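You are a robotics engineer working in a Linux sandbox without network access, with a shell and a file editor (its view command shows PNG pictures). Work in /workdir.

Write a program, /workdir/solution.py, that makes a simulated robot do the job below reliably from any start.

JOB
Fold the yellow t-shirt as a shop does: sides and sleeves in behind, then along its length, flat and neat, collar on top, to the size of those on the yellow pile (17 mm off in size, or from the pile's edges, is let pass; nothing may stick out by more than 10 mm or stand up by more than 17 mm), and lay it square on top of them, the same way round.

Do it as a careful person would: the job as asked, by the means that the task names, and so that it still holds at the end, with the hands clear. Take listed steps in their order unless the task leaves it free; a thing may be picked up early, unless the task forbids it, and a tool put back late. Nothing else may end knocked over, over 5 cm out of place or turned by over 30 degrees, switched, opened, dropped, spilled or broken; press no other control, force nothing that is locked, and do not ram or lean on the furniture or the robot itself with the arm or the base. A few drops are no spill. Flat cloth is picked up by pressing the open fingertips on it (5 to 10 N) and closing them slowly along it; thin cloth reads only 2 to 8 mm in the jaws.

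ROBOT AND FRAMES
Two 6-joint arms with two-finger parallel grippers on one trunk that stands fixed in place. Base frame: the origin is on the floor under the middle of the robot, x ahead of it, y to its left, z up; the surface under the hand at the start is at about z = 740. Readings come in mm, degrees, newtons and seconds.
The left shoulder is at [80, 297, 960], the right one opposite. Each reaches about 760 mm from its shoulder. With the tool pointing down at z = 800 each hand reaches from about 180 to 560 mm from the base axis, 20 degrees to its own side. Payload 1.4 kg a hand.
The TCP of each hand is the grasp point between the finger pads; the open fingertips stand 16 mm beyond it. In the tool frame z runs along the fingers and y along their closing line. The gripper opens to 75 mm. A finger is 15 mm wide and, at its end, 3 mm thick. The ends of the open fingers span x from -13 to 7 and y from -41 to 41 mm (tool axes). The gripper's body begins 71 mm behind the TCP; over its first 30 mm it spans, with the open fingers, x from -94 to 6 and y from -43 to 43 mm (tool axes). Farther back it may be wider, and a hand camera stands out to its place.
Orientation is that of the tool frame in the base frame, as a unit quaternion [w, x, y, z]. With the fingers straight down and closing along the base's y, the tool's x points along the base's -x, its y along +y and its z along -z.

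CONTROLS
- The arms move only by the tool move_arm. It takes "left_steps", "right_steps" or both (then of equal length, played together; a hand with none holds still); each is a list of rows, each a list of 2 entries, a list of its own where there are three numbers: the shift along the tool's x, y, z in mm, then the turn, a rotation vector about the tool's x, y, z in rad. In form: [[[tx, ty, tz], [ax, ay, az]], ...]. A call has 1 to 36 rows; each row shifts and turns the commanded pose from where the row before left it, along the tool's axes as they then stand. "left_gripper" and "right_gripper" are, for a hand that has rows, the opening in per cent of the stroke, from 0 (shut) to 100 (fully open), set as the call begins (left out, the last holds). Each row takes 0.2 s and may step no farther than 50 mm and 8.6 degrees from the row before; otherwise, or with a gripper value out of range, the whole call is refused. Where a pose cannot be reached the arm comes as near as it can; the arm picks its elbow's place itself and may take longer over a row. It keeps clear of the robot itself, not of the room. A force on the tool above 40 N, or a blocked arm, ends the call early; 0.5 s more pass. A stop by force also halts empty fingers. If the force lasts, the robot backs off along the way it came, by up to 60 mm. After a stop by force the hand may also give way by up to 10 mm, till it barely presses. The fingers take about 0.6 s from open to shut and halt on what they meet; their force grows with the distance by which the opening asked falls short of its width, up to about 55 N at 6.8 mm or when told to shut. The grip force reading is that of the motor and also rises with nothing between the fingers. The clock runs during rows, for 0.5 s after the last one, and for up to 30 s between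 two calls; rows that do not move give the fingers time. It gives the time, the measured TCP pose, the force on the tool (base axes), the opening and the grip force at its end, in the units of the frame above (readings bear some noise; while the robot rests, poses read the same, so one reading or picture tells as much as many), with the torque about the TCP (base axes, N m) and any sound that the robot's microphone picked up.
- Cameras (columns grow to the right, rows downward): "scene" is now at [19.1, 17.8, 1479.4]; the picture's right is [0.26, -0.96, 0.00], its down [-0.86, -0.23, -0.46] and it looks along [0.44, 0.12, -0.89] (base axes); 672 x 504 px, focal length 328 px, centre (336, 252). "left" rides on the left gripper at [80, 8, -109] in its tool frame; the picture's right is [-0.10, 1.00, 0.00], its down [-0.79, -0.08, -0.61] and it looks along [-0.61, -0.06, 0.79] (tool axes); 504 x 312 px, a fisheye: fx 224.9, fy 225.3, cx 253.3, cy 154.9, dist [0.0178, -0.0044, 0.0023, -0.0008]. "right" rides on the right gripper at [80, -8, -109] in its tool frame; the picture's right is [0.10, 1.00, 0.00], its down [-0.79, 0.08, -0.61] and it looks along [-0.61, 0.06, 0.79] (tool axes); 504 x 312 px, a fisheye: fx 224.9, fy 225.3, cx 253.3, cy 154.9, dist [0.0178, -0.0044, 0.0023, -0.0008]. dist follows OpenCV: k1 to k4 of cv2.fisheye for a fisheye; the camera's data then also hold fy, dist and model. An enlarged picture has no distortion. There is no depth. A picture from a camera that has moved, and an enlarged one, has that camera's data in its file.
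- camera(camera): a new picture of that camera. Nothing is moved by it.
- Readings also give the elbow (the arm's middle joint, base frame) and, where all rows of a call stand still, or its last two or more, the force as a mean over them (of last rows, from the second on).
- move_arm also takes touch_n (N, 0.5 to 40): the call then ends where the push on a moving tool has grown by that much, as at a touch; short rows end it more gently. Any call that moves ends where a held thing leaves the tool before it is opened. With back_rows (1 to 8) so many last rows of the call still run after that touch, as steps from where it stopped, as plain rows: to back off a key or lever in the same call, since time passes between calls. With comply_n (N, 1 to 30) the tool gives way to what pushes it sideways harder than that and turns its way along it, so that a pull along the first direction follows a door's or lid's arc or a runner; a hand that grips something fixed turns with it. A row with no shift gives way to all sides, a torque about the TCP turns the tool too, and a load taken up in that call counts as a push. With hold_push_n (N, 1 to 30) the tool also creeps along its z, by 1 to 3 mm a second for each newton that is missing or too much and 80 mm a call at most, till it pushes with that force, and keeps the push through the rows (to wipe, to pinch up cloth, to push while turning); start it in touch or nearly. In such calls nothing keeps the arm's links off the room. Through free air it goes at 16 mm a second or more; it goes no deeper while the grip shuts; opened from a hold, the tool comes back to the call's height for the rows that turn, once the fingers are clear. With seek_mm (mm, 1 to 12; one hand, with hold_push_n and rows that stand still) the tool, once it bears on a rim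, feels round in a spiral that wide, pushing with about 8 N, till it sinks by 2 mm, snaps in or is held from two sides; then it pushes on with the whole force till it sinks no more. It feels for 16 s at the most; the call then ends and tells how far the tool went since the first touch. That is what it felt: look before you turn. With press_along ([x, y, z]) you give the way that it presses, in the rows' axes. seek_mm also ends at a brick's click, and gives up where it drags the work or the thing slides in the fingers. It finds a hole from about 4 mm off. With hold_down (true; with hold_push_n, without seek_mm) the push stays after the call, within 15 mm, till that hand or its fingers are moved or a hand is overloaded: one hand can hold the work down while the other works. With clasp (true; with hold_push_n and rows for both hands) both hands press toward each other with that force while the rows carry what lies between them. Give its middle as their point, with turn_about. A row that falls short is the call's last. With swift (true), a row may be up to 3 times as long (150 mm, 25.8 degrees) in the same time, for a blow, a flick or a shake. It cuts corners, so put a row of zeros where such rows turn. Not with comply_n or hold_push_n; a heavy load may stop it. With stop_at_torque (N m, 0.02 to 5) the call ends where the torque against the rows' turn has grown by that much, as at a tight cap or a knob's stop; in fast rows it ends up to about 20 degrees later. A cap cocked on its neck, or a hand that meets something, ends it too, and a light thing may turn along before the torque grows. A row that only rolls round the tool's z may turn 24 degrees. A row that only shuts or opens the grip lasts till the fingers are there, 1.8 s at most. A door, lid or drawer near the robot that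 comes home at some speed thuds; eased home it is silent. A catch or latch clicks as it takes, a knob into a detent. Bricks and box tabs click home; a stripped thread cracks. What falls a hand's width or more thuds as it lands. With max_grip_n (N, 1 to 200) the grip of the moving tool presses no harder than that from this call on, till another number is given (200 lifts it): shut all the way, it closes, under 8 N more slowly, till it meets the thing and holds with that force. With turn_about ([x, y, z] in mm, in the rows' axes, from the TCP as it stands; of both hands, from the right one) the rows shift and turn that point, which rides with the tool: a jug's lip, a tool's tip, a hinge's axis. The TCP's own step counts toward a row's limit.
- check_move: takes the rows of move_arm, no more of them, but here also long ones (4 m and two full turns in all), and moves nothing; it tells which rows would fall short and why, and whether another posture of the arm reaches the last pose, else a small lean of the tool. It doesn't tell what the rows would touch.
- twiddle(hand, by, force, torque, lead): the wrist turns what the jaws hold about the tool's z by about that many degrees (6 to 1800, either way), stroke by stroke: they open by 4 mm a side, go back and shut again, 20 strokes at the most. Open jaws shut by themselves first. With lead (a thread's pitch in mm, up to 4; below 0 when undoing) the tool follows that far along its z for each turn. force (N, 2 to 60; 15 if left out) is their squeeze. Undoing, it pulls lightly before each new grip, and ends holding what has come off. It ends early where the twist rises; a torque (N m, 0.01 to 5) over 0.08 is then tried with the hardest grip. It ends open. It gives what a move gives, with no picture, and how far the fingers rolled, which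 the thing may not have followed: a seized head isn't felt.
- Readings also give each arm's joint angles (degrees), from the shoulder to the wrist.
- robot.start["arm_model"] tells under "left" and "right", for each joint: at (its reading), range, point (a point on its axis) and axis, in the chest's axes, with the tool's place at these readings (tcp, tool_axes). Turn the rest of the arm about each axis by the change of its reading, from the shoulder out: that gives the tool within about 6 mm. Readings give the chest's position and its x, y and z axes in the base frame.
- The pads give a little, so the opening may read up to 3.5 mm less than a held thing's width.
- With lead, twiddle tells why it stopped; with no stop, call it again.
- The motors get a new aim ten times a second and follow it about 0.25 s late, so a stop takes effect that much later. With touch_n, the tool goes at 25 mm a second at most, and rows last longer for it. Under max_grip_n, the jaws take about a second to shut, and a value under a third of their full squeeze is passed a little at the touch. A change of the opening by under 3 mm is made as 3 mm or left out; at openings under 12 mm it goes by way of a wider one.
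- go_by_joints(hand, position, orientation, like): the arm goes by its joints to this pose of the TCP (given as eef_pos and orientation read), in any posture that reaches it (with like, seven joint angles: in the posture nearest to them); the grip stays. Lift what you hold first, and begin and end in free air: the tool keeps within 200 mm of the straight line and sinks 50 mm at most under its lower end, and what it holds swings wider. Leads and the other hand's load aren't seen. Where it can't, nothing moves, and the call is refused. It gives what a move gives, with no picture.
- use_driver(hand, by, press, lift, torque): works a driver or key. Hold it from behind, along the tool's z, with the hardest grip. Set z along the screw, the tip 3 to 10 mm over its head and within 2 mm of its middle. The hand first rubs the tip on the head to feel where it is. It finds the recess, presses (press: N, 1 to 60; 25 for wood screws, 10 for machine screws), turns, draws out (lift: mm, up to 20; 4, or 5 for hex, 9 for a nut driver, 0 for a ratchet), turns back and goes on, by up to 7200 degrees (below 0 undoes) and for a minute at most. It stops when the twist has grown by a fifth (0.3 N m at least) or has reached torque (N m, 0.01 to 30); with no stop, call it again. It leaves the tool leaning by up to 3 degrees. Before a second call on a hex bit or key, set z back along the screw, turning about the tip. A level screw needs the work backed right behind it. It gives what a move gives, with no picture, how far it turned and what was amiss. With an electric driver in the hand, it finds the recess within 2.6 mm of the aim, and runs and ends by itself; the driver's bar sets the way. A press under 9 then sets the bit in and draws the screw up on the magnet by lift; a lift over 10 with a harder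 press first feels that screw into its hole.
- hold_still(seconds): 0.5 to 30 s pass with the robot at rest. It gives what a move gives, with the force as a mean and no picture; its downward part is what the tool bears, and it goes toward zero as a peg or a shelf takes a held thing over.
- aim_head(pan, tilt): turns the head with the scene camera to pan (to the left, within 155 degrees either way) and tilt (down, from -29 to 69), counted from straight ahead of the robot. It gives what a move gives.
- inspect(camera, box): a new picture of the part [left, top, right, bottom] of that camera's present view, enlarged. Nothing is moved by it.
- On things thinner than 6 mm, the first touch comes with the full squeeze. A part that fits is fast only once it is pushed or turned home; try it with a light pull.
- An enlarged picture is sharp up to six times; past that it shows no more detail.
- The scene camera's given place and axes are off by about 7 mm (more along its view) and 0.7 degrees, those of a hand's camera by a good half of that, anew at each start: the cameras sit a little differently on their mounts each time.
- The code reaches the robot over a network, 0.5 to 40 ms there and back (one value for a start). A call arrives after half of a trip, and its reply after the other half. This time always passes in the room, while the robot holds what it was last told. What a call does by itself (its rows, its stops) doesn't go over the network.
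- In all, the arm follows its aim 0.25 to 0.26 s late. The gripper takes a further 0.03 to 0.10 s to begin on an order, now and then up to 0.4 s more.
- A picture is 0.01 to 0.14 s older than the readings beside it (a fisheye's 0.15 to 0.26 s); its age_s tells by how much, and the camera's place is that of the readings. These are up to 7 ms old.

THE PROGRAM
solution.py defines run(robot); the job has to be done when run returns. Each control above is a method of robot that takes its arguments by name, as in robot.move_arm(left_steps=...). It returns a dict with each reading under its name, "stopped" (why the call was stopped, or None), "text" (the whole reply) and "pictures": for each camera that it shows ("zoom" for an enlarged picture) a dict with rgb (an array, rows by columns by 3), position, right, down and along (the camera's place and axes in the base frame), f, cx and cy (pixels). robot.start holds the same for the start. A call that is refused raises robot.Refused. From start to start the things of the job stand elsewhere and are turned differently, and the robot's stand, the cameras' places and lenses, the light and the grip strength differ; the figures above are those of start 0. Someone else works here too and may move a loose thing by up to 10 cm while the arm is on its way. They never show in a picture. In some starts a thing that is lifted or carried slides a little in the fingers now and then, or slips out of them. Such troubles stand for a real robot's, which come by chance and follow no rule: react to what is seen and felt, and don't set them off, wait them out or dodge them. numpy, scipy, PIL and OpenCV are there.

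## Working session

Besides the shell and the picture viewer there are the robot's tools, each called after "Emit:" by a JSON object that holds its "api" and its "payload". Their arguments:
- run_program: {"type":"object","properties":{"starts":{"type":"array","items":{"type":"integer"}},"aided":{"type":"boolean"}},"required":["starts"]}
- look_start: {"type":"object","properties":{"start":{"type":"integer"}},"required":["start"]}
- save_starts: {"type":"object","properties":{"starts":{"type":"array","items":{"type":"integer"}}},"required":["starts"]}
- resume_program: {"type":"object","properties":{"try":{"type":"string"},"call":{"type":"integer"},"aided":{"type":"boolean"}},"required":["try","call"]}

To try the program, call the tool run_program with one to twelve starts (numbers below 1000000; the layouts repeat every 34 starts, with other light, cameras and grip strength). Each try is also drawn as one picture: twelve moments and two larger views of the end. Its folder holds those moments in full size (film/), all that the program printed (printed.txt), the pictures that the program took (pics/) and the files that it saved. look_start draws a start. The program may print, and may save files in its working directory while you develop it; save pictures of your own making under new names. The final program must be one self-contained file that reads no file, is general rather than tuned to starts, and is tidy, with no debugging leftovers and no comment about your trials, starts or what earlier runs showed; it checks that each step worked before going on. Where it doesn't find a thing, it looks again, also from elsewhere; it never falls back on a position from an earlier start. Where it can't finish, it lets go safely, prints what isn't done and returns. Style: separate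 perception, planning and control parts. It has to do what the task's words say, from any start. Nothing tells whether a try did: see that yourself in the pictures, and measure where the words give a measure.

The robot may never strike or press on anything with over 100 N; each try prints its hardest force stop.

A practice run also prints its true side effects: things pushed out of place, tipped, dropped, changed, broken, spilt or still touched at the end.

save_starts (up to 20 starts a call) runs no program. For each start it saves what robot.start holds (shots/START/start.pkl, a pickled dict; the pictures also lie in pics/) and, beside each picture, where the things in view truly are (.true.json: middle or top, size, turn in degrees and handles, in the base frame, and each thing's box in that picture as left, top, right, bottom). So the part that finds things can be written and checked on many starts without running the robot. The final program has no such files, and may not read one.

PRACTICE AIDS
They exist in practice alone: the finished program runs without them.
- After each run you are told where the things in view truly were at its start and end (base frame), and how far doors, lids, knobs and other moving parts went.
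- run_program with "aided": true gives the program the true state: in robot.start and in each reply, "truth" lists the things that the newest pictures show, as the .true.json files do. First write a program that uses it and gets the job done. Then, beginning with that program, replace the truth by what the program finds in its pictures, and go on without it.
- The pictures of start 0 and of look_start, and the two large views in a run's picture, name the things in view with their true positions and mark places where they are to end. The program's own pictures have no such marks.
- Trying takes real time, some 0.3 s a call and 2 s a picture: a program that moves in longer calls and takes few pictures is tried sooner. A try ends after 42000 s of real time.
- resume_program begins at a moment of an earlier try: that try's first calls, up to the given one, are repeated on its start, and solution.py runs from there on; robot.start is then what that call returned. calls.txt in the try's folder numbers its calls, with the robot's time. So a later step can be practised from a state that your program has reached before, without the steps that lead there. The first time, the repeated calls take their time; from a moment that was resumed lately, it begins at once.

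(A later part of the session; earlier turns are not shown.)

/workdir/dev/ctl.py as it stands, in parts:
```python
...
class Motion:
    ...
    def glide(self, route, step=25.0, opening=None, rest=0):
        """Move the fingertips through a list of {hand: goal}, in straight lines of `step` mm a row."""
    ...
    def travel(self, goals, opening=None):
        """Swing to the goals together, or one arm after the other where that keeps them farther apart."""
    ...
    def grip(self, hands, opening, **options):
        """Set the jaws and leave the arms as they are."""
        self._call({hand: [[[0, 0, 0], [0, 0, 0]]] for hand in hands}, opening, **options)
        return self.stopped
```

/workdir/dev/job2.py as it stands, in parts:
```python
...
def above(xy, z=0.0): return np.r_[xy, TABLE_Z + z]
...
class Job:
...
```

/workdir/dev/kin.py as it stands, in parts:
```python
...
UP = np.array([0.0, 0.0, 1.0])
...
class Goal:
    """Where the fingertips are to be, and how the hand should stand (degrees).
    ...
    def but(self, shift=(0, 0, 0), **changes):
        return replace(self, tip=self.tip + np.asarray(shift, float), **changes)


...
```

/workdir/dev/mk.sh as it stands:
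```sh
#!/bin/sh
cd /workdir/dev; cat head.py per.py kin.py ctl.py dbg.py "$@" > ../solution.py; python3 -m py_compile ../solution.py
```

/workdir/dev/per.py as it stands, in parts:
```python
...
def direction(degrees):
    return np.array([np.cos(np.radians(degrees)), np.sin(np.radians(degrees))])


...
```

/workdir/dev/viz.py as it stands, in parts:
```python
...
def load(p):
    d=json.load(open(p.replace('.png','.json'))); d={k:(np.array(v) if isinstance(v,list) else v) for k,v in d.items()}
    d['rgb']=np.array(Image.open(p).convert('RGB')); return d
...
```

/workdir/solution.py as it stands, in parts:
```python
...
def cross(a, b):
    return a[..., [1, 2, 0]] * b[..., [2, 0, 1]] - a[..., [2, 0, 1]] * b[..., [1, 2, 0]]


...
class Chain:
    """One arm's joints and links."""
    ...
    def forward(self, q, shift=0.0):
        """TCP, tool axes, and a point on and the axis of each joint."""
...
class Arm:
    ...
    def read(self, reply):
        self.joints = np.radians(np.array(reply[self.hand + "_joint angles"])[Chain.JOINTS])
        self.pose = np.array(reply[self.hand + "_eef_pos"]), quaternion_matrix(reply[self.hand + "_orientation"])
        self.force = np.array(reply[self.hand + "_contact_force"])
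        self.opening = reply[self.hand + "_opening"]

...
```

```bash
cd /workdir/dev; python - <<'E'
import json,numpy as np
for s in range(34):
    t=json.load(open(f'/workdir/shots/{s}/pics/000_scene.true.json'))['things']
    p=[x for x in t if 'folded' in x['name']]
    if not p: print(s,'-'); continue
    c=np.array(p[0]['centre'][:2]); a=p[0]['yaw']+90; v=np.array([-np.sin(np.radians(a)),np.cos(np.radians(a))])
    print(s,c.round(),round(a),'left grip dist',round(np.linalg.norm(c+72*v-(60,300))),[ (np.array(x['centre'])-p[0]['centre']).round().tolist()+[round(x['yaw']-p[0]['yaw'])] for x in p[1:]])
print(json.dumps(t)[:1500])
E
```

```text
0 [ 367. -370.] 20 left grip dist 665 [[8.0, 9.0, -21.0, -2]]
1 [ 373. -417.] 1 left grip dist 716 [[10.0, 4.0, -21.0, -2]]
2 [ 404. -302.] -13 left grip dist 642 [[10.0, -1.0, -21.0, -3]]
3 [ 370. -378.] 6 left grip dist 678 [[12.0, 9.0, -21.0, -2]]
4 [ 422. -376.] 16 left grip dist 697 [[10.0, 12.0, -21.0, -3]]
5 [ 370. -526.] -18 left grip dist 827 [[9.0, 2.0, -21.0, -2]]
6 [ 324. -461.] 28 left grip dist 734 [[6.0, 4.0, -21.0, -3]]
7 [ 309. -401.] -27 left grip dist 696 [[8.0, 4.0, -21.0, -3]]
8 [ 395. -349.] 0 left grip dist 667 [[10.0, 3.0, -21.0, -2]]
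9 [ 368. -305.] 12 left grip dist 610 [[11.0, 12.0, -21.0, -3]]
10 [ 317. -292.] 30 left grip dist 574 [[6.0, 5.0, -21.0, -3]]
11 -
12 [ 365. -348.] -20 left grip dist 667 [[10.0, 3.0, -21.0, -3]]
13 [ 319. -362.] -2 left grip dist 645 [[10.0, 1.0, -21.0, -3]]
14 [ 275. -351.] 3 left grip dist 616 [[11.0, 5.0, -21.0, -3]]
15 [ 363. -464.] 18 left grip dist 750 [[9.0, 10.0, -21.0, -2]]
16 [ 479. -476.] 14 left grip dist 812 []
17 [ 371. -486.] 28 left grip dist 774 [[6.0, 5.0, -21.0, -3]]
18 [ 396. -285.] 4 left grip dist 611 [[12.0, 7.0, -21.0, -2]]
19 [ 380. -452.] -28 left grip dist 774 [[8.0, 4.0, -21.0, -3]]
20 [ 526. -349.] -16 left grip dist 756 [[10.0, 0.0, -21.0, -3]]
21 [ 310. -425.] -20 left grip dist 712 [[9.0, 3.0, -21.0, -3]]
22 [ 328. -383.] 3 left grip dist 666 [[11.0, 5.0, -21.0, -3]]
23 [ 363. -329.] 2 left grip dist 633 [[10.0, 5.0, -21.0, -3]]
24 -
25 [ 354. -352.] -14 left grip dist 660 [[10.0, -1.0, -21.0, -2]]
26 [ 308. -332.] 14 left grip dist 608 [[10.0, 12.0, -21.0, -3]]
27 [ 406. -446.] 0 left grip dist 758 [[10.0, 3.0, -21.0, -2]]
28 [ 313. -513.] 6 left grip dist 781 [[12.0, 9.0, -21.0, -2]]
29 [ 337. -453.] -1 left grip dist 736 [[10.0, 1.0, -21.0, -3]]
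30 [ 484. -344.] -20 left grip dist 730 [[9.0, 3.0, -21.0, -3]]
31 [ 364. -472.] 26 left grip dist 758 [[7.0, 5.0, -21.0, -3]]
32 [ 452. -307.] -12 left grip dist 673 [[10.0, -2.0, -21.0, -2]]
33 [ 321. -425.] -24 left grip dist 720 [[9.0, 5.0, -21.0, -2]]
[{"name": "yellow t-shirt", "centre": [438.0, -26.0, 742.0], "corners": [[201.0, 133.0, 742.0], [213.0, -200.0, 742.0], [562.0, -274.0, 743.0], [544.0, 230.0, 743.0]], "top_z": 748.0, "own_corners": [[201.0, 133.0, 742.0], [213.0, -200.0, 742.0], [562.0, -274.0, 743.0], [544.0, 230.0, 743.0]], "lies_open": 1.0, "neck": [641.0, -19.0, 742.0], "box": [249, 192, 396, 323]}, {"name": "folded yellow t-shirt", "centre": [321.0, -425.0, 771.0], "size": [189.0, 229.0, 21.0], "yaw": -114.0, "tilt": 0, "foot_top_z": [761.0, 782.0], "box": [431, 231, 495, 304]}, {"name": "folded yellow t-shirt", "centre": [330.0, -420.0, 750.0], "size": [189.0, 229.0, 21.0], "yaw": -116.0, "tilt": 0, "foot_top_z": [738.0, 762.0], "box": [426, 233, 480, 306]}]
```

```bash
cd /workdir/runs; for s in 0 91 120 196 308 351 43 209; do echo == $s; awk '/^4:/{f=1} /^5:/{f=0} f' 018_start$s/log.txt | grep -v -E "TRUTH|SLAB|sees" | cut -c1-190 | head -16; done
```

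```text
== 0
4: at [666.7 144.6] -162.5 shift [ -2.  -21.8] 5.5 left [75. 82. 86. 87. 88. 86. 85. 85. 83. 79.] right [-93. -90. -81. -86. -87. -86. -84. -84. -86. -80.] end 415 [366. 400. 414. 408. 406. 
  deeper ['right']
  hard goal miss 33 gap 30 r [313. -36. 725.] q [ 40.  37. 114.  20.  69. -62.]
[press] t=123.9 real=2074 gap=31
    l tip=[277.4  88.2 741.3] e=[ 2.7 -2.8 10.6] h/l/t=-74/27/1 F=[-6.4  8.4 23.5] o=43.7
    r tip=[322.7 -27.9 737.2] e=[10.2  7.6 12.6] h/l/t=104/25/0 F=[-3.5 -3.   7.9] o=44.1
  landed {'left': (array([ 13.2, -13.2,  -0.9]), 0.0), 'right': (array([15.6,  8.8, -4.6]), 3.4)}
  MISSED ['left']
[press] t=130.0 real=2304 gap=38
    l tip=[266.1  97.1 740.7] e=[-8.6  6.2 12. ] h/l/t=-74/23/-1 F=[-8.1  9.  30.5] o=54.5
  STOP stopped in row 1 (left hand): the force on the tool passed its limit at 40 N (the readings are from after the stop); the commanded pose is now the measured one
  landed {'left': (array([-9.2,  5.3,  0.2]), 43.5)}
  corners {'left': (400.0, -67.0), 'right': (402.0, 65.0)} got {'left': array([397.2, -74.8]), 'right': array([372.8,  61.1])}
[towed] t=134.1 real=2425 gap=49
    l tip=[213.1  76.9 924.4] e=[-1.6  0.7 -0.6] h/l/t=-73/25/-0 F=[ 0.9  0.2 -1.8] o=46.9
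    r tip=[259.8 -60.5 936.2] e=[ 4.8 -2.6 11.2] h/l/t=106/27/-3 F=[2.1 1.4 0.1] o=3.4
== 91
4: at [662.6 120.6] -167.0 shift [7.  0.8] 1.0 left [78. 83. 88. 90. 90. 90. 89. 88. 85. 78.] right [-106.  -96.  -84.  -87.  -88.  -89.  -88.  -89.  -86.  -81.] end 429 [365. 409. 425. 419.
  hard goal miss 42 gap 38 l [259.  96. 770.] q [ 39.   9. 148.   1.  71. -33.] r [285. -34. 770.] q [ 41.  21. 131.  11.  61. -57.]
  hard goal miss 61 gap 29 l [259.  96. 731.] q [ 42.  18. 149. -10.  78. -21.] r [285. -34. 729.] q [ 46.  30. 126.  13.  67. -73.]
[press] t=126.8 real=2371 gap=17
    l tip=[276.1  79.9 745.2] e=[ 17.4 -16.5  14. ] h/l/t=-66/30/-0 F=[-4.1  3.9 14.9] o=44.2
    r tip=[292.2 -19.9 746.3] e=[ 7.2 13.6 17.2] h/l/t=119/27/-5 F=[-1.7 -3.1 11.3] o=44.4
  landed {'left': (array([ 24.1, -15.8,   3.1]), 0.0), 'right': (array([19.1, 17.4,  5.1]), 3.2)}
  MISSED ['left']
  hard goal miss 98 gap 25 l [259.  96. 764.] q [ 38.   9. 150.  -5.  72. -22.]
  STOP stopped in row 3 (left hand): the held thing left the tool; the commanded pose is now the measured one
  hard goal miss 100 gap 27 l [259.  96. 729.] q [ 40.  20. 147.  -8.  74. -23.]
  STOP stopped in row 4 (left hand): the force on the tool passed its limit at 41 N (the readings are from after the stop); the commanded pose is now the measured one
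  deeper ['left']
  STOP stopped in row 2 (left hand): the force on the tool passed its limit at 49 N (the readings are from after the stop); the commanded pose is now the measured one
  deeper ['left']
[press] t=139.5 real=2912 gap=31
== 120
4: at [658.9 128.8] -164.9 shift [ 8.9 -7.9] 3.1 left [71. 80. 87. 90. 94. 91. 87. 85. 83. 75.] right [-104.  -95.  -80.  -88.  -88.  -87.  -86.  -87.  -83.  -80.] end 417 [325. 400. 409. 40
  hard goal miss 25 gap 35 l [264.  92. 731.] q [ 42.  18. 150. -10.  77. -31.] r [302. -34. 729.] q [ 41.  36. 115.  17.  69. -56.]
[press] t=121.4 real=2026 gap=33
    l tip=[275.2  84.1 741. ] e=[11.2 -7.6 10. ] h/l/t=-76/28/2 F=[-6.8  8.8 22.2] o=43.5
    r tip=[310.8 -27.4 740. ] e=[ 8.9  6.4 11.1] h/l/t=99/26/0 F=[-2.9 -3.1  5.7] o=43.5
  landed {'left': (array([ 27.4, -15.5,   0.1]), 0.0), 'right': (array([12.,  6., -2.]), 4.0)}
  MISSED ['left']
  STOP stopped in row 4 (left hand): the force on the tool passed its limit at 40 N (the readings are from after the stop); the commanded pose is now the measured one
  deeper ['left']
[press] t=128.7 real=2311 gap=41
    l tip=[256.7  96.9 739.3] e=[-0.3  0.2 11. ] h/l/t=-75/24/-2 F=[-4.1  5.7 29.1] o=54.4
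  landed {'left': (array([-6.4,  3.8, -3. ]), 0.0)}
  MISSED ['left']
[press] t=135.2 real=2589 gap=40
    l tip=[257.5 100.  738.3] e=[-6.4  8.3 11.3] h/l/t=-75/21/-2 F=[-5.1  9.4 31.6] o=63.8
  STOP stopped in row 1 (left hand): the force on the tool passed its limit at 40 N (the readings are from after the stop); the commanded pose is now the measured one
== 196
4: at [660.9 138.8] -163.5 shift [  4.9 -17.3] 4.5 left [77. 85. 88. 89. 88. 86. 83. 80. 79. 76.] right [-94. -84. -79. -88. -88. -86. -85. -81. -80. -72.] end 421 [264. 402. 414. 407. 406. 
  hard goal miss 60 gap 38 l [257.  80. 770.] q [ 41.   9. 149.  -0.  69. -37.] r [297. -34. 770.] q [ 37.  24. 125.  16.  57. -65.]
  hard goal miss 87 gap 35 l [257.  80. 736.] q [ 45.  17. 149.  -9.  76. -34.] r [297. -34. 735.] q [ 41.  30. 125.  10.  67. -53.]
  deeper ['right']
  hard goal miss 25 gap 34 r [297. -34. 725.] q [ 43.  33. 122.  13.  71. -50.]
[press] t=122.3 real=2116 gap=27
    l tip=[254.3  82.5 741. ] e=[-2.5  2.1 10.1] h/l/t=-84/25/1 F=[-4.7 12.4 31.4] o=43.8
    r tip=[302.5 -23.3 737.3] e=[ 5.5 10.6 12.6] h/l/t=96/25/1 F=[-3.1 -3.2  9.4] o=43.6
  STOP stopped in row 1 (left hand): the force on the tool passed its limit at 40 N (the readings are from after the stop); the commanded pose is now the measured one
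  landed {'left': (array([-5.2,  0. ,  0.3]), 32.5), 'right': (array([13. , 13.4, -4. ]), 15.6)}
  corners {'left': (414.0, -59.0), 'right': (408.0, 62.0)} got {'left': array([409. , -60.5]), 'right': array([381.7,  52.8])}
[towed] t=126.8 real=2270 gap=39
    l tip=[210.9  70.3 924.3] e=[-0.1 -0.7 -0.7] h/l/t=-73/29/1 F=[ 0.4  0.  -2.3] o=32.4
    r tip=[250.1 -53.7 924.4] e=[-3.3 -2.7 -0.6] h/l/t=106/29/2 F=[2.5 1.7 0.2] o=2.9
  hem at -18.0 sides [np.float64(111.0), np.float64(-31.0)]
[laid] t=131.1 real=2418 gap=39
== 308
4: at [662.7 129.7] -165.7 shift [ 5. -8.] 2.3 left [74. 83. 87. 89. 89. 89. 86. 86. 86. 82.] right [-95. -88. -79. -85. -88. -88. -88. -86. -86. -81.] end 424 [365. 408. 417. 418. 412. 412.
  hard goal miss 37 gap 38 l [260.  96. 770.] q [ 34.  10. 148.   1.  64. -44.] r [297. -33. 770.] q [ 40.  23. 128.  14.  60. -60.]
  hard goal miss 100 gap 35 l [260.  96. 742.] q [ 38.  16. 149.  -6.  72. -36.] r [297. -33. 742.] q [ 41.  27. 129.   7.  64. -53.]
  deeper ['right']
  hard goal miss 80 gap 30 r [297. -33. 725.] q [ 44.  32. 125.   8.  72. -39.]
[press] t=129.1 real=2273 gap=18
    l tip=[263.2  88.  742.8] e=[ 3.7 -7.8 11.7] h/l/t=-88/27/3 F=[-3.8  6.4 22.7] o=44.2
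    r tip=[307.2 -18.2 737. ] e=[10.5 14.9 12.5] h/l/t=87/26/2 F=[-2.4 -3.8 10.4] o=43.8
  landed {'left': (array([ 16. , -12.4,   1.3]), 1.8), 'right': (array([16. , 15. , -5.3]), 4.4)}
  corners {'left': (409.0, -67.0), 'right': (405.0, 67.0)} got {'left': array([386.6, -51. ]), 'right': array([375.8,  56.5])}
  hard goal miss 94 gap 37 l [259.  96. 744.] q [ 38.  15. 149.  -4.  70. -47.] r [296. -34. 740.] q [ 42.  28. 128.   8.  65. -49.]
  STOP stopped in row 14 (left hand): the held thing left the tool; the commanded pose is now the measured one
[towed] t=135.5 real=2613 gap=42
    l tip=[229.6  95.6 906.1] e=[0. 0. 0.] h/l/t=-74/30/-0 F=[ 1.2  0.2 -1.7] o=0.0
    r tip=[270.4 -44.8 904.9] e=[0. 0. 0.] h/l/t=103/29/1 F=[ 1.9  0.4 -0.1] o=4.2
  hem at -58.0 sides [np.float64(101.0), np.float64(-72.0)]
== 351
4: at [658.5 130.6] -165.1 shift [ 9.  -9.7] 2.9 left [82. 85. 88. 89. 89. 89. 88. 88. 87. 84.] right [-92. -87. -79. -84. -89. -89. -90. -88. -87. -81.] end 429 [361. 414. 429. 421. 417. 42
  hard goal miss 104 gap 38 l [250.  90. 770.] q [ 46.   6. 150.   1.  73. -37.] r [285. -41. 770.] q [ 37.  21. 132.  12.  57. -63.]
  hard goal miss 114 gap 35 l [250.  90. 742.] q [ 47.  14. 151.  -6.  75. -38.] r [285. -41. 742.] q [ 40.  25. 132.   5.  65. -52.]
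[press] t=121.3 real=2087 gap=32
    l tip=[251.7  89.9 744.7] e=[ 1.5 -0.2 13.5] h/l/t=-89/27/3 F=[-4.  10.4 32.6] o=44.2
    r tip=[292.  -30.8 742.5] e=[ 6.9 10.4 13.3] h/l/t=94/27/0 F=[-3.6 -3.7 10.4] o=43.9
  STOP stopped in row 1 (left hand): the force on the tool passed its limit at 40 N (the readings are from after the stop); the commanded pose is now the measured one
  landed {'left': (array([ 5.5, -5.9,  8. ]), 39.4), 'right': (array([14.3, 13.5,  2.2]), 22.0)}
  corners {'left': (415.0, -66.0), 'right': (415.0, 70.0)} got {'left': array([401.2, -58.9]), 'right': array([387.8,  60.6])}
  hard goal miss 31 gap 38 l [248.  91. 770.] q [ 50.   6. 150.   2.  79. -34.] r [283. -43. 770.] q [ 37.  21. 131.  13.  58. -62.]
[towed] t=125.6 real=2235 gap=40
    l tip=[212.3  84.6 922.3] e=[-1.6 -0.  -2.7] h/l/t=-75/29/-0 F=[ 0.7  0.4 -1.8] o=39.4
    r tip=[250.3 -57.9 924.9] e=[-0.7 -3.4 -0.1] h/l/t=104/29/1 F=[ 0.2 -0.9 -1.7] o=2.2
  hem at -33.0 sides [np.float64(121.0), np.float64(-45.0)]
[laid] t=130.4 real=2371 gap=38
    l tip=[507.1 127.4 775.5] e=[ -1.3   3.7 -12.5] h/l/t=-76/27/0 F=[-2.7  0.9  0.6] o=39.4
== 43
4: at [663.  133.4] -163.4 shift [  4.  -11.6] 4.6 left [71. 79. 81. 82. 82. 81. 81. 79. 81. 74.] right [-95. -89. -78. -81. -81. -80. -80. -81. -81. -79.] end 427 [ 72. 414. 420. 414. 413. 
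  hard goal miss 54 gap 33 l [255.  79. 731.] q [ 46.  22. 142.  -5.  75. -42.] r [294. -41. 729.] q [ 40.  30. 126.   9.  69. -46.]
[press] t=122.0 real=2112 gap=27
    l tip=[262.3  73.3 740.5] e=[ 7.6 -5.2  9.7] h/l/t=-89/27/4 F=[-3.2  3.8 11.1] o=44.6
    r tip=[300.  -30.5 739.1] e=[ 6.5 10.9 10. ] h/l/t=89/27/3 F=[-4.  -2.9  8.5] o=43.4
  landed {'left': (array([13.9, -8.5, -1.5]), 0.0), 'right': (array([16.2, 14.5, -3.1]), 4.1)}
  MISSED ['left']
  hard goal miss 22 gap 32 l [255.  79. 742.] q [ 44.  19. 145.  -9.  72. -36.]
  STOP stopped in row 4 (left hand): the held thing left the tool; the commanded pose is now the measured one
  hard goal miss 58 gap 29 l [255.  79. 729.] q [ 46.  23. 142.  -6.  76. -34.]
[press] t=128.7 real=2431 gap=21
    l tip=[261.5  71.1 739.6] e=[ 6.8 -7.4 10.8] h/l/t=-82/27/2 F=[-3.4  4.8 11.2] o=54.2
  landed {'left': (array([ 18.2, -10.1,  -1.5]), 4.3)}
  corners {'left': (417.0, -64.0), 'right': (414.0, 62.0)} got {'left': array([392.5, -49.2]), 'right': array([382.9,  52.1])}
  hard goal miss 88 gap 38 l [254.  79. 749.] q [ 46.  16. 146.  -8.  76. -36.] r [293. -42. 750.] q [ 36.  25. 131.   8.  61. -59.]
[towed] t=134.6 real=2764 gap=47
== 209
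4: at [662.3 143.8] -161.2 shift [  2.5 -21.9] 6.8 left [80. 86. 87. 87. 86. 87. 87. 89. 90. 84.] right [-89. -86. -78. -85. -89. -89. -87. -89. -89. -88.] end 429 [400. 412. 421. 424. 416. 
  hard goal miss 30 gap 38 l [259.  83. 770.] q [ 46.   8. 149.  -2.  77. -23.] r [303. -54. 770.] q [ 36.  23. 127.  20.  59. -70.]
  hard goal miss 120 gap 35 l [259.  83. 731.] q [ 48.  18. 149. -11.  79. -31.] r [303. -54. 729.] q [ 40.  30. 126.  11.  68. -54.]
[press] t=119.0 real=2009 gap=30
    l tip=[264.5  75.1 743.1] e=[ 5.  -7.8 12.3] h/l/t=-80/27/3 F=[-4.1  8.2 23.7] o=43.9
    r tip=[310.9 -43.4 743.6] e=[ 7.9 11.  14.4] h/l/t=98/27/1 F=[-3.3 -2.9  9.8] o=43.2
  landed {'left': (array([ 19.1, -13.3,   2.1]), 1.8), 'right': (array([21.3, 16.7,  1.4]), 4.1)}
  corners {'left': (411.0, -72.0), 'right': (414.0, 72.0)} got {'left': array([387.2, -53.2]), 'right': array([378.5,  63.1])}
[towed] t=124.2 real=2176 gap=43
    l tip=[214.8  72.  925.7] e=[-0.3 -0.1  0.7] h/l/t=-71/29/0 F=[ 1.2 -0.4 -2.1] o=1.8
    r tip=[262.3 -76.4 925.6] e=[ 1.1 -3.6  0.6] h/l/t=107/28/1 F=[2.8 1.8 0.5] o=3.9
  hem at -13.0 sides [np.float64(99.0), np.float64(-9.0)]
[laid] t=128.6 real=2334 gap=41
    l tip=[470.6 159.5 783.9] e=[ 0.3  0.7 -4.1] h/l/t=-72/28/-0 F=[-3.8  0.1  0.9] o=1.8
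    r tip=[520.   12.6 784. ] e=[ 3.7 -1.3 -4. ] h/l/t=107/30/-0 F=[-5.1 -3.1  0. ] o=3.9
```

```bash
cd /workdir/dev; cat > p13.py <<'E'

def run(robot):
    J = Job(robot); m = J.m; D = []; arm = m.arms["left"]
    for R, turn, lean, tilt in [(280, 0, 0, 0), (285, -30, 25, 0), (380, 0, 8, 0), (380, 90, 12, 0), (380, 0, 25, 0), (380, 0, 12, -25), (470, 60, 10, 0), (470, 0, 25, 0), (560, 0, 30, 0), (330, -90, 25, 0)]:
        g = Goal(above(np.array([60, 300]) + R * direction(36), 0), 36 + turn, lean, tilt)
        m.travel({"left": g.but(UP * 70)}, 30)
        m.glide([{"left": g.but(UP * 24)}], step=15)
        for z in range(20, -40, -4):
            m.glide([{"left": g.but(UP * z)}], step=12)
            D.append(dict(case=(R, turn, lean, tilt), z=z, joints=arm.joints, lead=arm.lead, F=arm.force, T=m.reply["left_ft_torque"], tip=arm.tip, stop=m.stopped))
            if m.stopped or np.linalg.norm(arm.force) > 26: break
        m.grip(["left"], 0, max_grip_n=40)
        D.append(dict(case=(R, turn, lean, tilt), z=None, joints=arm.joints, lead=arm.lead, F=arm.force, T=m.reply["left_ft_torque"], tip=arm.tip, stop=m.stopped))
        m.glide([{"left": g.but(UP * 70)}], step=20)
    pickle.dump((D, {k: v for k, v in robot.start.items() if k != "pictures"}), open("data.pkl", "wb"))
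E
./mk.sh per2.py job2.py p13.py; python - <<'E'
import json,numpy as np
for s in range(34):
    t=json.load(open(f'/workdir/shots/{s}/pics/000_scene.true.json'))['things'][0]
    print(s,max(c[1] for c in t['own_corners']),end=' | ')
E
```

```text
0 403.0 | 1 308.0 | 2 379.0 | 3 249.0 | 4 330.0 | 5 224.0 | 6 281.0 | 7 253.0 | 8 353.0 | 9 343.0 | 10 321.0 | 11 310.0 | 12 368.0 | 13 435.0 | 14 232.0 | 15 307.0 | 16 247.0 | 17 145.0 | 18 305.0 | 19 212.0 | 20 313.0 | 21 232.0 | 22 375.0 | 23 287.0 | 24 383.0 | 25 237.0 | 26 296.0 | 27 179.0 | 28 248.0 | 29 309.0 | 30 393.0 | 31 276.0 | 32 338.0 | 33 230.0 | 
```

Emit:
{"api": "run_program", "payload": {"starts": [3,5,17,27], "aided": true}}

```text
start 3: the program ran to its end; ended at 166 s after 172 calls; force stops 3, the hardest at 40 N; side effects: none; picture: runs/019_start3/film.png
truly, at the start (base frame, mm): yellow t-shirt middle [474.0, -21.0, 742.0], its own corners (two of the hem, then the upper outer ends) [[215.0, 98.0, 742.0], [279.0, -229.0, 742.0], [635.0, -246.0, 743.0], [538.0, 249.0, 743.0]], the middle of its top edge [673.0, 18.0, 742.0], 100% lying open; folded yellow t-shirt middle [370.0, -378.0, 771.0], turned -84.0 degrees; folded yellow t-shirt middle [382.0, -369.0, 750.0], turned -86.0 degrees
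truly, at the end (base frame, mm): yellow t-shirt middle [474.0, -21.0, 742.0], its own corners (two of the hem, then the upper outer ends) [[215.0, 98.0, 742.0], [279.0, -229.0, 742.0], [635.0, -246.0, 743.0], [538.0, 249.0, 743.0]], the middle of its top edge [673.0, 18.0, 742.0], 100% lying open; folded yellow t-shirt middle [370.0, -378.0, 771.0], turned -84.0 degrees; folded yellow t-shirt middle [382.0, -369.0, 750.0], turned -86.0 degrees

start 5: the program ran to its end; ended at 171 s after 170 calls; force stops 2, the hardest at 40 N; side effects: none; picture: runs/019_start5/film.png
truly, at the start (base frame, mm): yellow t-shirt middle [453.0, -51.0, 742.0], its own corners (two of the hem, then the upper outer ends) [[182.0, 38.0, 742.0], [282.0, -280.0, 742.0], [637.0, -257.0, 742.0], [486.0, 224.0, 743.0]], the middle of its top edge [646.0, 10.0, 742.0], 100% lying open; folded yellow t-shirt middle [370.0, -526.0, 771.0], turned -108.0 degrees; folded yellow t-shirt middle [379.0, -524.0, 750.0], turned -110.0 degrees
truly, at the end (base frame, mm): yellow t-shirt middle [453.0, -51.0, 742.0], its own corners (two of the hem, then the upper outer ends) [[182.0, 38.0, 742.0], [282.0, -280.0, 742.0], [637.0, -257.0, 742.0], [486.0, 224.0, 743.0]], the middle of its top edge [646.0, 10.0, 742.0], 100% lying open; folded yellow t-shirt middle [370.0, -526.0, 771.0], turned -108.0 degrees; folded yellow t-shirt middle [379.0, -524.0, 750.0], turned -110.0 degrees

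start 17: the program ran to its end; ended at 168 s after 171 calls; force stops 3, the hardest at 40 N; side effects: none; picture: runs/019_start17/film.png
truly, at the start (base frame, mm): yellow t-shirt middle [470.0, -78.0, 742.0], its own corners (two of the hem, then the upper outer ends) [[292.0, 145.0, 742.0], [202.0, -176.0, 742.0], [513.0, -352.0, 743.0], [648.0, 135.0, 743.0]], the middle of its top edge [665.0, -132.0, 742.0], 100% lying open; folded yellow t-shirt middle [371.0, -486.0, 771.0], turned -62.0 degrees; folded yellow t-shirt middle [377.0, -481.0, 750.0], turned -65.0 degrees
truly, at the end (base frame, mm): yellow t-shirt middle [470.0, -78.0, 742.0], its own corners (two of the hem, then the upper outer ends) [[292.0, 145.0, 742.0], [202.0, -176.0, 742.0], [513.0, -352.0, 743.0], [648.0, 135.0, 743.0]], the middle of its top edge [665.0, -132.0, 742.0], 100% lying open; folded yellow t-shirt middle [371.0, -486.0, 771.0], turned -62.0 degrees; folded yellow t-shirt middle [377.0, -481.0, 750.0], turned -65.0 degrees

start 27: the program ran to its end; ended at 168 s after 175 calls; force stops 0; side effects: none; picture: runs/019_start27/film.png
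truly, at the start (base frame, mm): yellow t-shirt middle [541.0, -84.0, 742.0], its own corners (two of the hem, then the upper outer ends) [[292.0, 55.0, 742.0], [330.0, -276.0, 742.0], [683.0, -322.0, 743.0], [627.0, 179.0, 743.0]], the middle of its top edge [743.0, -62.0, 742.0], 100% lying open; folded yellow t-shirt middle [406.0, -446.0, 771.0], turned -90.0 degrees; folded yellow t-shirt middle [416.0, -443.0, 750.0], turned -92.0 degrees
truly, at the end (base frame, mm): yellow t-shirt middle [541.0, -84.0, 742.0], its own corners (two of the hem, then the upper outer ends) [[292.0, 55.0, 742.0], [330.0, -276.0, 742.0], [683.0, -322.0, 743.0], [627.0, 179.0, 743.0]], the middle of its top edge [743.0, -62.0, 742.0], 100% lying open; folded yellow t-shirt middle [406.0, -446.0, 771.0], turned -90.0 degrees; folded yellow t-shirt middle [416.0, -443.0, 750.0], turned -92.0 degrees
```

```bash
cd /workdir/dev; cat > t27.py <<'E'
import pickle,sys
exec(open('/workdir/solution.py').read())
np.set_printoptions(precision=2,suppress=True,linewidth=200)
D,st=pickle.load(open(f'../runs/019_start{sys.argv[1]}/data.pkl','rb'))
C=Chain(st,'left'); last=None
for d in D:
    if d['case']!=last: print(d['case'],np.degrees(d['joints']).round()); last=d['case']
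    tcp,tool,P,W=C.forward(d['joints']); Jm=np.vstack([cross(W,tcp-P).T/1000,W.T])
    tau=Jm.T@np.r_[d['F'],d['T']]
    if d['z'] is None or d['z']%8==0: print(' ',d['z'],d['tip'].round(1),'lead',np.degrees(d['lead']),'tau',tau,'F',d['F'],'S' if d['stop'] else '')
E
python t27.py 27
```

```text
(280, 0, 0, 0) [-36.  28. 121.  31.  90.  -0.]
  16 [284.4 463.  755.3] lead [ 0.56  1.36  0.7  -0.93 -0.91  1.21] tau [-0.32 -0.3   0.09  0.28  0.25 -0.07] F [-1.3  0.6  1.8] 
  8 [284.5 464.9 746.4] lead [ 0.59  1.    0.73 -1.24  0.89  1.21] tau [-0.29 -0.29 -0.19  0.03  0.17 -0.06] F [-0.5  1.   1.1] 
  0 [285.5 464.5 740.5] lead [ 0.36  1.33  0.82 -1.03  0.99  1.11] tau [-0.26 -1.8  -0.75  0.35  0.07 -0.11] F [-1.   0.7  7.1] 
  -8 [285.4 464.8 739.6] lead [ 0.36  3.13  1.56 -4.8   1.09  1.91] tau [-0.46 -3.76 -1.71  0.66  0.08 -0.16] F [-1.3  1.4 14.6] 
  -16 [285.8 463.6 739.1] lead [ 0.36  3.75  1.73 -5.32 -1.11  1.62] tau [-0.51 -4.86 -1.89  1.12  0.05 -0.14] F [-2.2  0.9 19.6] 
  -24 [285.2 464.7 738.2] lead [ 0.36  5.11  1.75 -6.6   1.09  2.01] tau [-0.18 -6.23 -2.83  1.09 -0.2  -0.17] F [-0.9  0.7 24.2] 
  None [293.4 454.1 737.7] lead [ 0.36  5.75  2.44 -7.38  0.99  2.12] tau [ 0.76 -7.09 -3.21  1.22 -0.72  0.13] F [ 1.2 -2.3 27.4] 
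(285, -30, 25, 0) [-36.  18. 134.  15.  83. -31.]
  16 [291.3 469.7 757.1] lead [ 0.57  1.49  0.73 -1.67  1.15  1.37] tau [-0.09 -0.33 -0.1   0.11  0.05 -0.02] F [-0.5  0.1  1.7] 
  8 [288.  466.4 747.4] lead [ 0.63  1.45  0.87 -1.73 -1.02 -0.91] tau [-0.1  -0.28  0.09  0.21  0.1   0.03] F [-0.8 -0.3  1.8] 
  0 [289.7 467.2 741.6] lead [ 0.43  1.64  0.77 -2.44  1.07 -1.41] tau [-0.19 -1.08  0.02  0.55  0.06  0.06] F [-2.  -0.7  6.2] 
  -8 [290.  466.2 741.1] lead [ 0.43  3.19  1.03 -4.29 -1.04  1.58] tau [-0.84 -3.11 -1.32  0.49  0.46 -0.1 ] F [-3.2  1.7 14.2] 
  -16 [289.4 466.5 740.5] lead [ 0.43  4.81  1.69 -6.01 -1.23 -1.51] tau [-0.23 -5.25 -2.06  0.96 -0.03  0.2 ] F [-2.9 -1.4 24.5] 
  None [289.7 458.  739. ] lead [ 0.53  5.58  2.18 -6.88 -1.23 -1.41] tau [ 0.22 -7.27 -3.07  1.   -0.23  0.29] F [-2.5 -3.1 32.8] 
(380, 0, 8, 0) [-36.  38. 102.  32.  90.  -0.]
  16 [373.  524.2 756.6] lead [ 0.26  1.6  -1.16 -1.39 -0.6   1.2 ] tau [-0.25  0.    0.7   0.61  0.15 -0.05] F [-2.3 -0.8  1.3] 
  8 [368.7 524.  747.6] lead [ 0.26  1.58 -1.48 -1.21  1.    1.  ] tau [-0.17  0.44  1.05  0.71  0.06 -0.07] F [-2.5 -1.1  0.4] 
  0 [368.8 527.1 742.2] lead [-0.1   1.91  1.37 -1.58  0.9   1.1 ] tau [-0.   -2.05 -1.04  0.11 -0.08 -0.04] F [-0.1  0.1  5.9] 
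  -8 [369.9 525.3 741.2] lead [ 0.26  2.81  1.82 -2.79  1.    1.4 ] tau [-0.11 -4.23 -2.17  0.16 -0.14 -0.09] F [-0.4  0.4 12. ] 
  -16 [370.8 524.9 741.2] lead [ 0.26  3.96  1.71 -3.99 -1.   -1.  ] tau [-0.13 -5.12 -2.59  0.3  -0.14  0.1 ] F [-0.1  0.1 14.8] 
  -24 [370.2 525.3 740.2] lead [ 0.26  5.04  1.75 -5.12  1.1   1.81] tau [-0.33 -6.14 -2.39  0.91 -0.14 -0.09] F [-2.7 -0.6 19. ] 
  -32 [370.3 525.3 739.6] lead [ 0.26  6.15  1.84 -6.31  1.1   1.71] tau [-0.1  -7.29 -2.88  1.08 -0.24 -0.06] F [-2.5 -1.2 22.6] 
  None [377.7 515.1 738.5] lead [ 0.26  6.77  2.47 -6.95  1.    1.71] tau [ 0.94 -8.57 -3.7   0.96 -0.6   0.14] F [-0.4 -3.2 25.8] 
(380, 90, 12, 0) [-36.  37. 104.  40. 102.  89.]
  16 [363.6 519.8 754.3] lead [-0.46  1.83  0.2  -1.   -0.99  1.2 ] tau [ 0.28 -0.32 -0.24 -0.04 -0.13 -0.02] F [ 0.6 -0.4  0.8] 
  8 [369.  525.8 748.9] lead [-0.46  1.73 -1.27 -1.08  0.91  1.2 ] tau [ 0.35  0.2   1.17  0.92 -0.15 -0.19] F [-2.3 -2.7  1.5] 
  0 [365.4 522.4 743. ] lead [-0.36  2.22 -0.87  0.5  -1.09  1.2 ] tau [-0.11 -0.78  0.61  0.82  0.09 -0.15] F [-3.1 -1.8  4. ] 
  -8 [367.5 522.2 742.2] lead [ 0.14  2.89  2.16 -3.79  1.1   2.  ] tau [ 0.36 -5.27 -2.92 -0.15 -0.29 -0.03] F [ 0.5 -0.6 14.2] 
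  -16 [366.5 524.  741.3] lead [-0.22  3.95  2.31 -4.97  1.1   2.09] tau [ 0.72 -6.16 -2.66  0.43 -0.4  -0.2 ] F [-1.1 -2.7 18. ] 
  -24 [366.  524.8 741.2] lead [-0.12  5.14  2.55 -6.12  1.   -0.5 ] tau [ 0.1  -7.26 -3.25  0.41 -0.32 -0.01] F [-1.8 -1.8 21. ] 
  -32 [366.1 523.7 740.3] lead [-0.12  6.27  2.58 -7.34 -1.09  2.4 ] tau [ 0.1  -8.32 -3.49  0.69 -0.2  -0.21] F [-2.9 -2.1 24.6] 
  None [379.  530.4 739.8] lead [ 0.24  6.79  1.96 -7.89 -0.99  2.99] tau [-0.45 -8.15 -3.29  0.82  0.09 -0.23] F [-3.9 -1.1 24.4] 
(380, 0, 25, 0) [-36.  26. 125.   4.  90.   0.]
  16 [370.4 524.9 757.6] lead [ 0.37  1.83 -1.51 -1.12  1.11  1.  ] tau [-0.07  0.14  0.83  0.55 -0.02 -0.02] F [-2.1 -1.2  1. ] 
  8 [369.9 523.2 749.6] lead [ 0.37  1.49 -0.89 -2.07 -0.99  0.9 ] tau [-0.06 -0.15  0.51  0.43  0.06 -0.06] F [-1.7 -0.9  1.7] 
  0 [367.6 525.2 745.4] lead [-0.2   2.89 -1.3  -1.88  1.01  1.4 ] tau [ 0.03 -2.03  0.58  0.89 -0.13 -0.04] F [-5.1 -3.5  9.3] 
  -8 [368.2 524.7 744.4] lead [-0.2   3.76  1.36 -3.75 -0.99 -0.9 ] tau [-0.48 -6.18 -2.48 -0.    0.    0.05] F [-4.4 -1.6 20.8] 
  -16 [368.3 524.2 744. ] lead [ 0.26  5.26  1.55 -5.1   1.01  1.81] tau [-0.25 -7.38 -2.38  0.35 -0.21 -0.1 ] F [-6.7 -3.3 25.9] 
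  None [376.4 513.8 743.4] lead [ 0.26  5.26  1.55 -5.1   1.01  1.81] tau [ 0.82 -6.77 -2.05  0.39 -0.57  0.13] F [-4.7 -5.7 24. ] 
(380, 0, 12, -25) [-48.  39. 105.  28.  64.  -8.]
  16 [371.6 529.3 758.4] lead [-0.26  1.69 -0.82 -0.94  0.95  1.15] tau [ 0.44  0.55  1.38  0.86 -0.18 -0.  ] F [-2.3 -3.   0.4] 
  8 [368.7 523.1 753.1] lead [ 0.2   2.71 -0.86 -2.46  1.15  0.95] tau [-0.58 -1.24  0.74  1.14 -0.01  0.01] F [-5.  -1.7  6.1] 
  0 [368.  522.7 752.6] lead [ 0.4   3.16  2.12 -4.09 -0.64 -1.61] tau [-1.52 -5.33 -3.15 -0.04 -0.15  0.22] F [-1.5  3.7 14.8] 
  -8 [367.7 524.  751.8] lead [ 0.67  4.36  2.12 -4.93  1.61 -2.26] tau [-1.47 -7.   -3.76  0.22 -0.47  0.35] F [-2.   3.1 20.1] 
  -16 [367.3 524.  751. ] lead [ 0.67  5.48  2.13 -6.25  1.92 -1.76] tau [-1.17 -7.36 -3.11  0.9  -0.67  0.35] F [-3.8  1.  22.7] 
  -24 [367.1 523.3 750.2] lead [ 0.67  6.64  2.02 -7.43  1.71 -2.27] tau [-1.08 -8.05 -3.39  1.   -0.82  0.44] F [-3.7  0.7 24.9] 
  None [358.9 533.7 744.1] lead [ 0.8   7.07  1.82 -8.16  2.47 -2.43] tau [-2.54 -7.72 -2.72  1.38 -0.33  0.24] F [-7.9  2.4 24.8] 
(470, 60, 10, 0) [-37.  54.  71.  49.  99.  58.]
  16 [445.3 578.5 756.5] lead [ 0.33  1.59 -1.18 -1.07 -0.88  1.09] tau [ 0.03 -0.01  0.68  0.73  0.05 -0.14] F [-2.2 -1.6  1.3] 
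  8 [441.1 578.  747.3] lead [ 0.43  1.54 -1.01 -1.71  1.11  1.09] tau [-0.15  0.47  1.22  1.02  0.04 -0.22] F [-3.4 -1.9  0.8] 
  0 [440.8 575.8 742.7] lead [ 0.33  1.84 -0.84 -1.76 -0.98  1.59] tau [-0.36  0.28  1.51  1.34  0.16 -0.26] F [-5.1 -2.6  1.8] 
  -8 [440.2 577.1 741.4] lead [ 0.43  3.17  2.39 -4.33 -1.09 -0.71] tau [-0.46 -6.62 -3.42 -0.11  0.03 -0.01] F [-0.7  0.7 14.5] 
  -16 [439.6 577.2 740.5] lead [ 0.43  3.71  2.19 -4.01  1.    1.68] tau [-0.34 -7.25 -3.86 -0.24 -0.08 -0.03] F [-0.3  0.8 15.7] 
  -24 [439.5 577.3 740.1] lead [ 0.43  4.75  1.79 -4.63  1.11  2.19] tau [-0.11 -8.25 -4.24 -0.1  -0.21 -0.03] F [-0.4  0.1 18.2] 
  -32 [439.6 576.3 739. ] lead [ 0.43  5.61  2.07 -5.71 -1.08  2.38] tau [-0.81 -8.33 -3.7   0.41  0.15 -0.18] F [-3.4 -0.1 19.3] 
  None [454.4 578.2 739.3] lead [ 0.33  6.1   1.47 -6.24 -1.08  2.18] tau [-0.1  -6.77 -2.75  0.61 -0.14 -0.13] F [-2.8 -1.6 16.2] 
(470, 0, 25, 0) [-36.  41.  98.  15.  90.   0.]
  16 [438.6 576.4 754.7] lead [ 0.45  1.55  1.12 -1.23 -1.1  -1.  ] tau [ 0.12 -0.67 -0.42 -0.1  -0.05  0.03] F [ 0.2 -0.2  1.5] 
  8 [441.  578.4 751.3] lead [ 0.45  2.07 -1.43 -1.38  1.2  -1.1 ] tau [-0.14  0.05  0.98  0.76 -0.02  0.04] F [-2.9 -1.8  1.5] 
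  0 [440.5 577.1 743.6] lead [ 0.35  2.52  1.18 -1.71 -1.2  -1.  ] tau [ 0.21 -5.11 -3.07 -0.69  0.16  0.  ] F [ 0.7 -0.3 11.7] 
  -8 [440.4 577.  742.6] lead [ 0.35  3.27  1.08 -3.56 -1.3   1.7 ] tau [-0.54 -4.64 -1.81  0.13  0.39 -0.13] F [-3.2 -0.9 12.3] 
  -16 [440.4 577.7 742.7] lead [ 0.35  4.41  1.23 -4.27 -1.59 -1.1 ] tau [ 0.03 -4.54 -0.97  0.68  0.19  0.06] F [-4.7 -3.9 13.2] 
  -24 [440.  577.2 741.6] lead [ 0.35  5.47  1.57 -5.42 -1.98  1.9 ] tau [ 0.36 -6.82 -2.27  0.47  0.19 -0.1 ] F [-4.4 -4.2 18.7] 
  -32 [440.3 577.  740.7] lead [ 0.25  6.56  1.82 -6.35 -1.89  1.7 ] tau [ 0.11 -9.43 -3.52  0.34  0.38 -0.13] F [-5.4 -4.4 25.2] 
  None [437.1 583.  741.5] lead [ 0.25  6.56  1.82 -6.35 -1.89  1.7 ] tau [-0.37 -9.19 -3.45  0.3   0.41 -0.16] F [-5.9 -3.4 24.5] 
(560, 0, 30, 0) [-36.  55.  72.  22.  90.   0.]
  16 [513.6 631.3 755.8] lead [-0.31  1.85 -1.13 -1.39  0.9  -1.11] tau [-0.07  0.14  1.08  0.92 -0.03  0.09] F [-3.6 -2.6  1.3] 
  8 [511.3 629.8 749.5] lead [-0.21  2.05 -1.54 -1.57  1.2  -1.01] tau [ 0.05  0.76  1.49  1.06 -0.07  0.06] F [-3.6 -2.8  0.3] 
  0 [513.6 630.7 747.6] lead [-0.21  3.13  1.72 -2.94 -1.2   1.19] tau [-0.29 -4.1  -1.84 -0.07  0.03 -0.03] F [-2.1 -0.8  8.8] 
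  -8 [514.3 629.8 746.9] lead [ 0.25  3.62  1.7  -3.57  1.1   1.89] tau [-0.75 -6.75 -2.77  0.05  0.05 -0.17] F [-5.  -1.5 14.8] 
  -16 [515.5 628.3 746.1] lead [ 0.15  4.49  1.82 -4.55 -0.9  -0.71] tau [-0.33 -6.37 -2.27  0.37 -0.06  0.06] F [-5.2 -3.  14.6] 
  -24 [512.3 631.9 745.4] lead [-0.11  5.49  1.67 -5.4   1.    1.69] tau [-0.34 -7.85 -2.81  0.41 -0.13 -0.11] F [-6.6 -3.6 17.9] 
  -32 [515.  628.9 745.5] lead [ 0.25  6.51  2.38 -6.32 -0.9  -0.91] tau [-0.41 -8.5  -3.    0.5  -0.13  0.07] F [-7.1 -4.1 19.5] 
  None [523.3 620.1 744.7] lead [ 0.15  6.6  -0.26 -7.34  1.3   2.09] tau [ 0.88 -6.56 -0.94  1.69 -0.35  0.03] F [-9.4 -8.3 17.3] 
(330, -90, 25, 0) [-43.  29. 116.  36.  65. -98.]
  16 [323.9 493.  754.5] lead [-0.17  1.41  0.97 -1.37 -1.32  1.09] tau [ 0.46 -0.23  0.01  0.08 -0.21 -0.07] F [ 0.4 -1.2  0.9] 
  8 [326.2 495.1 747.1] lead [-0.27  1.29 -1.09 -1.76  0.87  1.38] tau [ 0.62  0.22  0.75  0.5  -0.37  0.08] F [-0.3 -2.6  0.6] 
  0 [327.4 493.8 744. ] lead [ 0.19  2.2   1.   -1.93 -1.32 -1.51] tau [-0.6  -2.14 -0.29  0.67  0.07  0.19] F [-3.4 -0.7  8.5] 
  -8 [326.9 493.6 743.2] lead [ 0.29  3.34  1.09 -3.8  -1.22 -1.31] tau [-0.43 -3.78 -1.4   0.57 -0.15  0.16] F [-2.5 -0.6 13.5] 
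  -16 [327.1 495.3 743.1] lead [-0.07  4.59  1.68 -5.15 -1.02 -1.61] tau [-0.54 -5.44 -1.83  0.91 -0.18  0.21] F [-4.  -1.4 19.6] 
  -24 [326.9 494.  741.8] lead [ 0.54  5.87  1.55 -6.47  1.45 -1.41] tau [-0.7  -7.15 -3.02  0.69 -0.37  0.11] F [-3.8 -0.5 24.5] 
  None [336.  501.6 741.4] lead [ 0.54  6.57  1.93 -7.12  1.45 -1.41] tau [-0.63 -8.14 -3.66  0.62 -0.46  0.13] F [-3.4 -0.4 27.4] 
```

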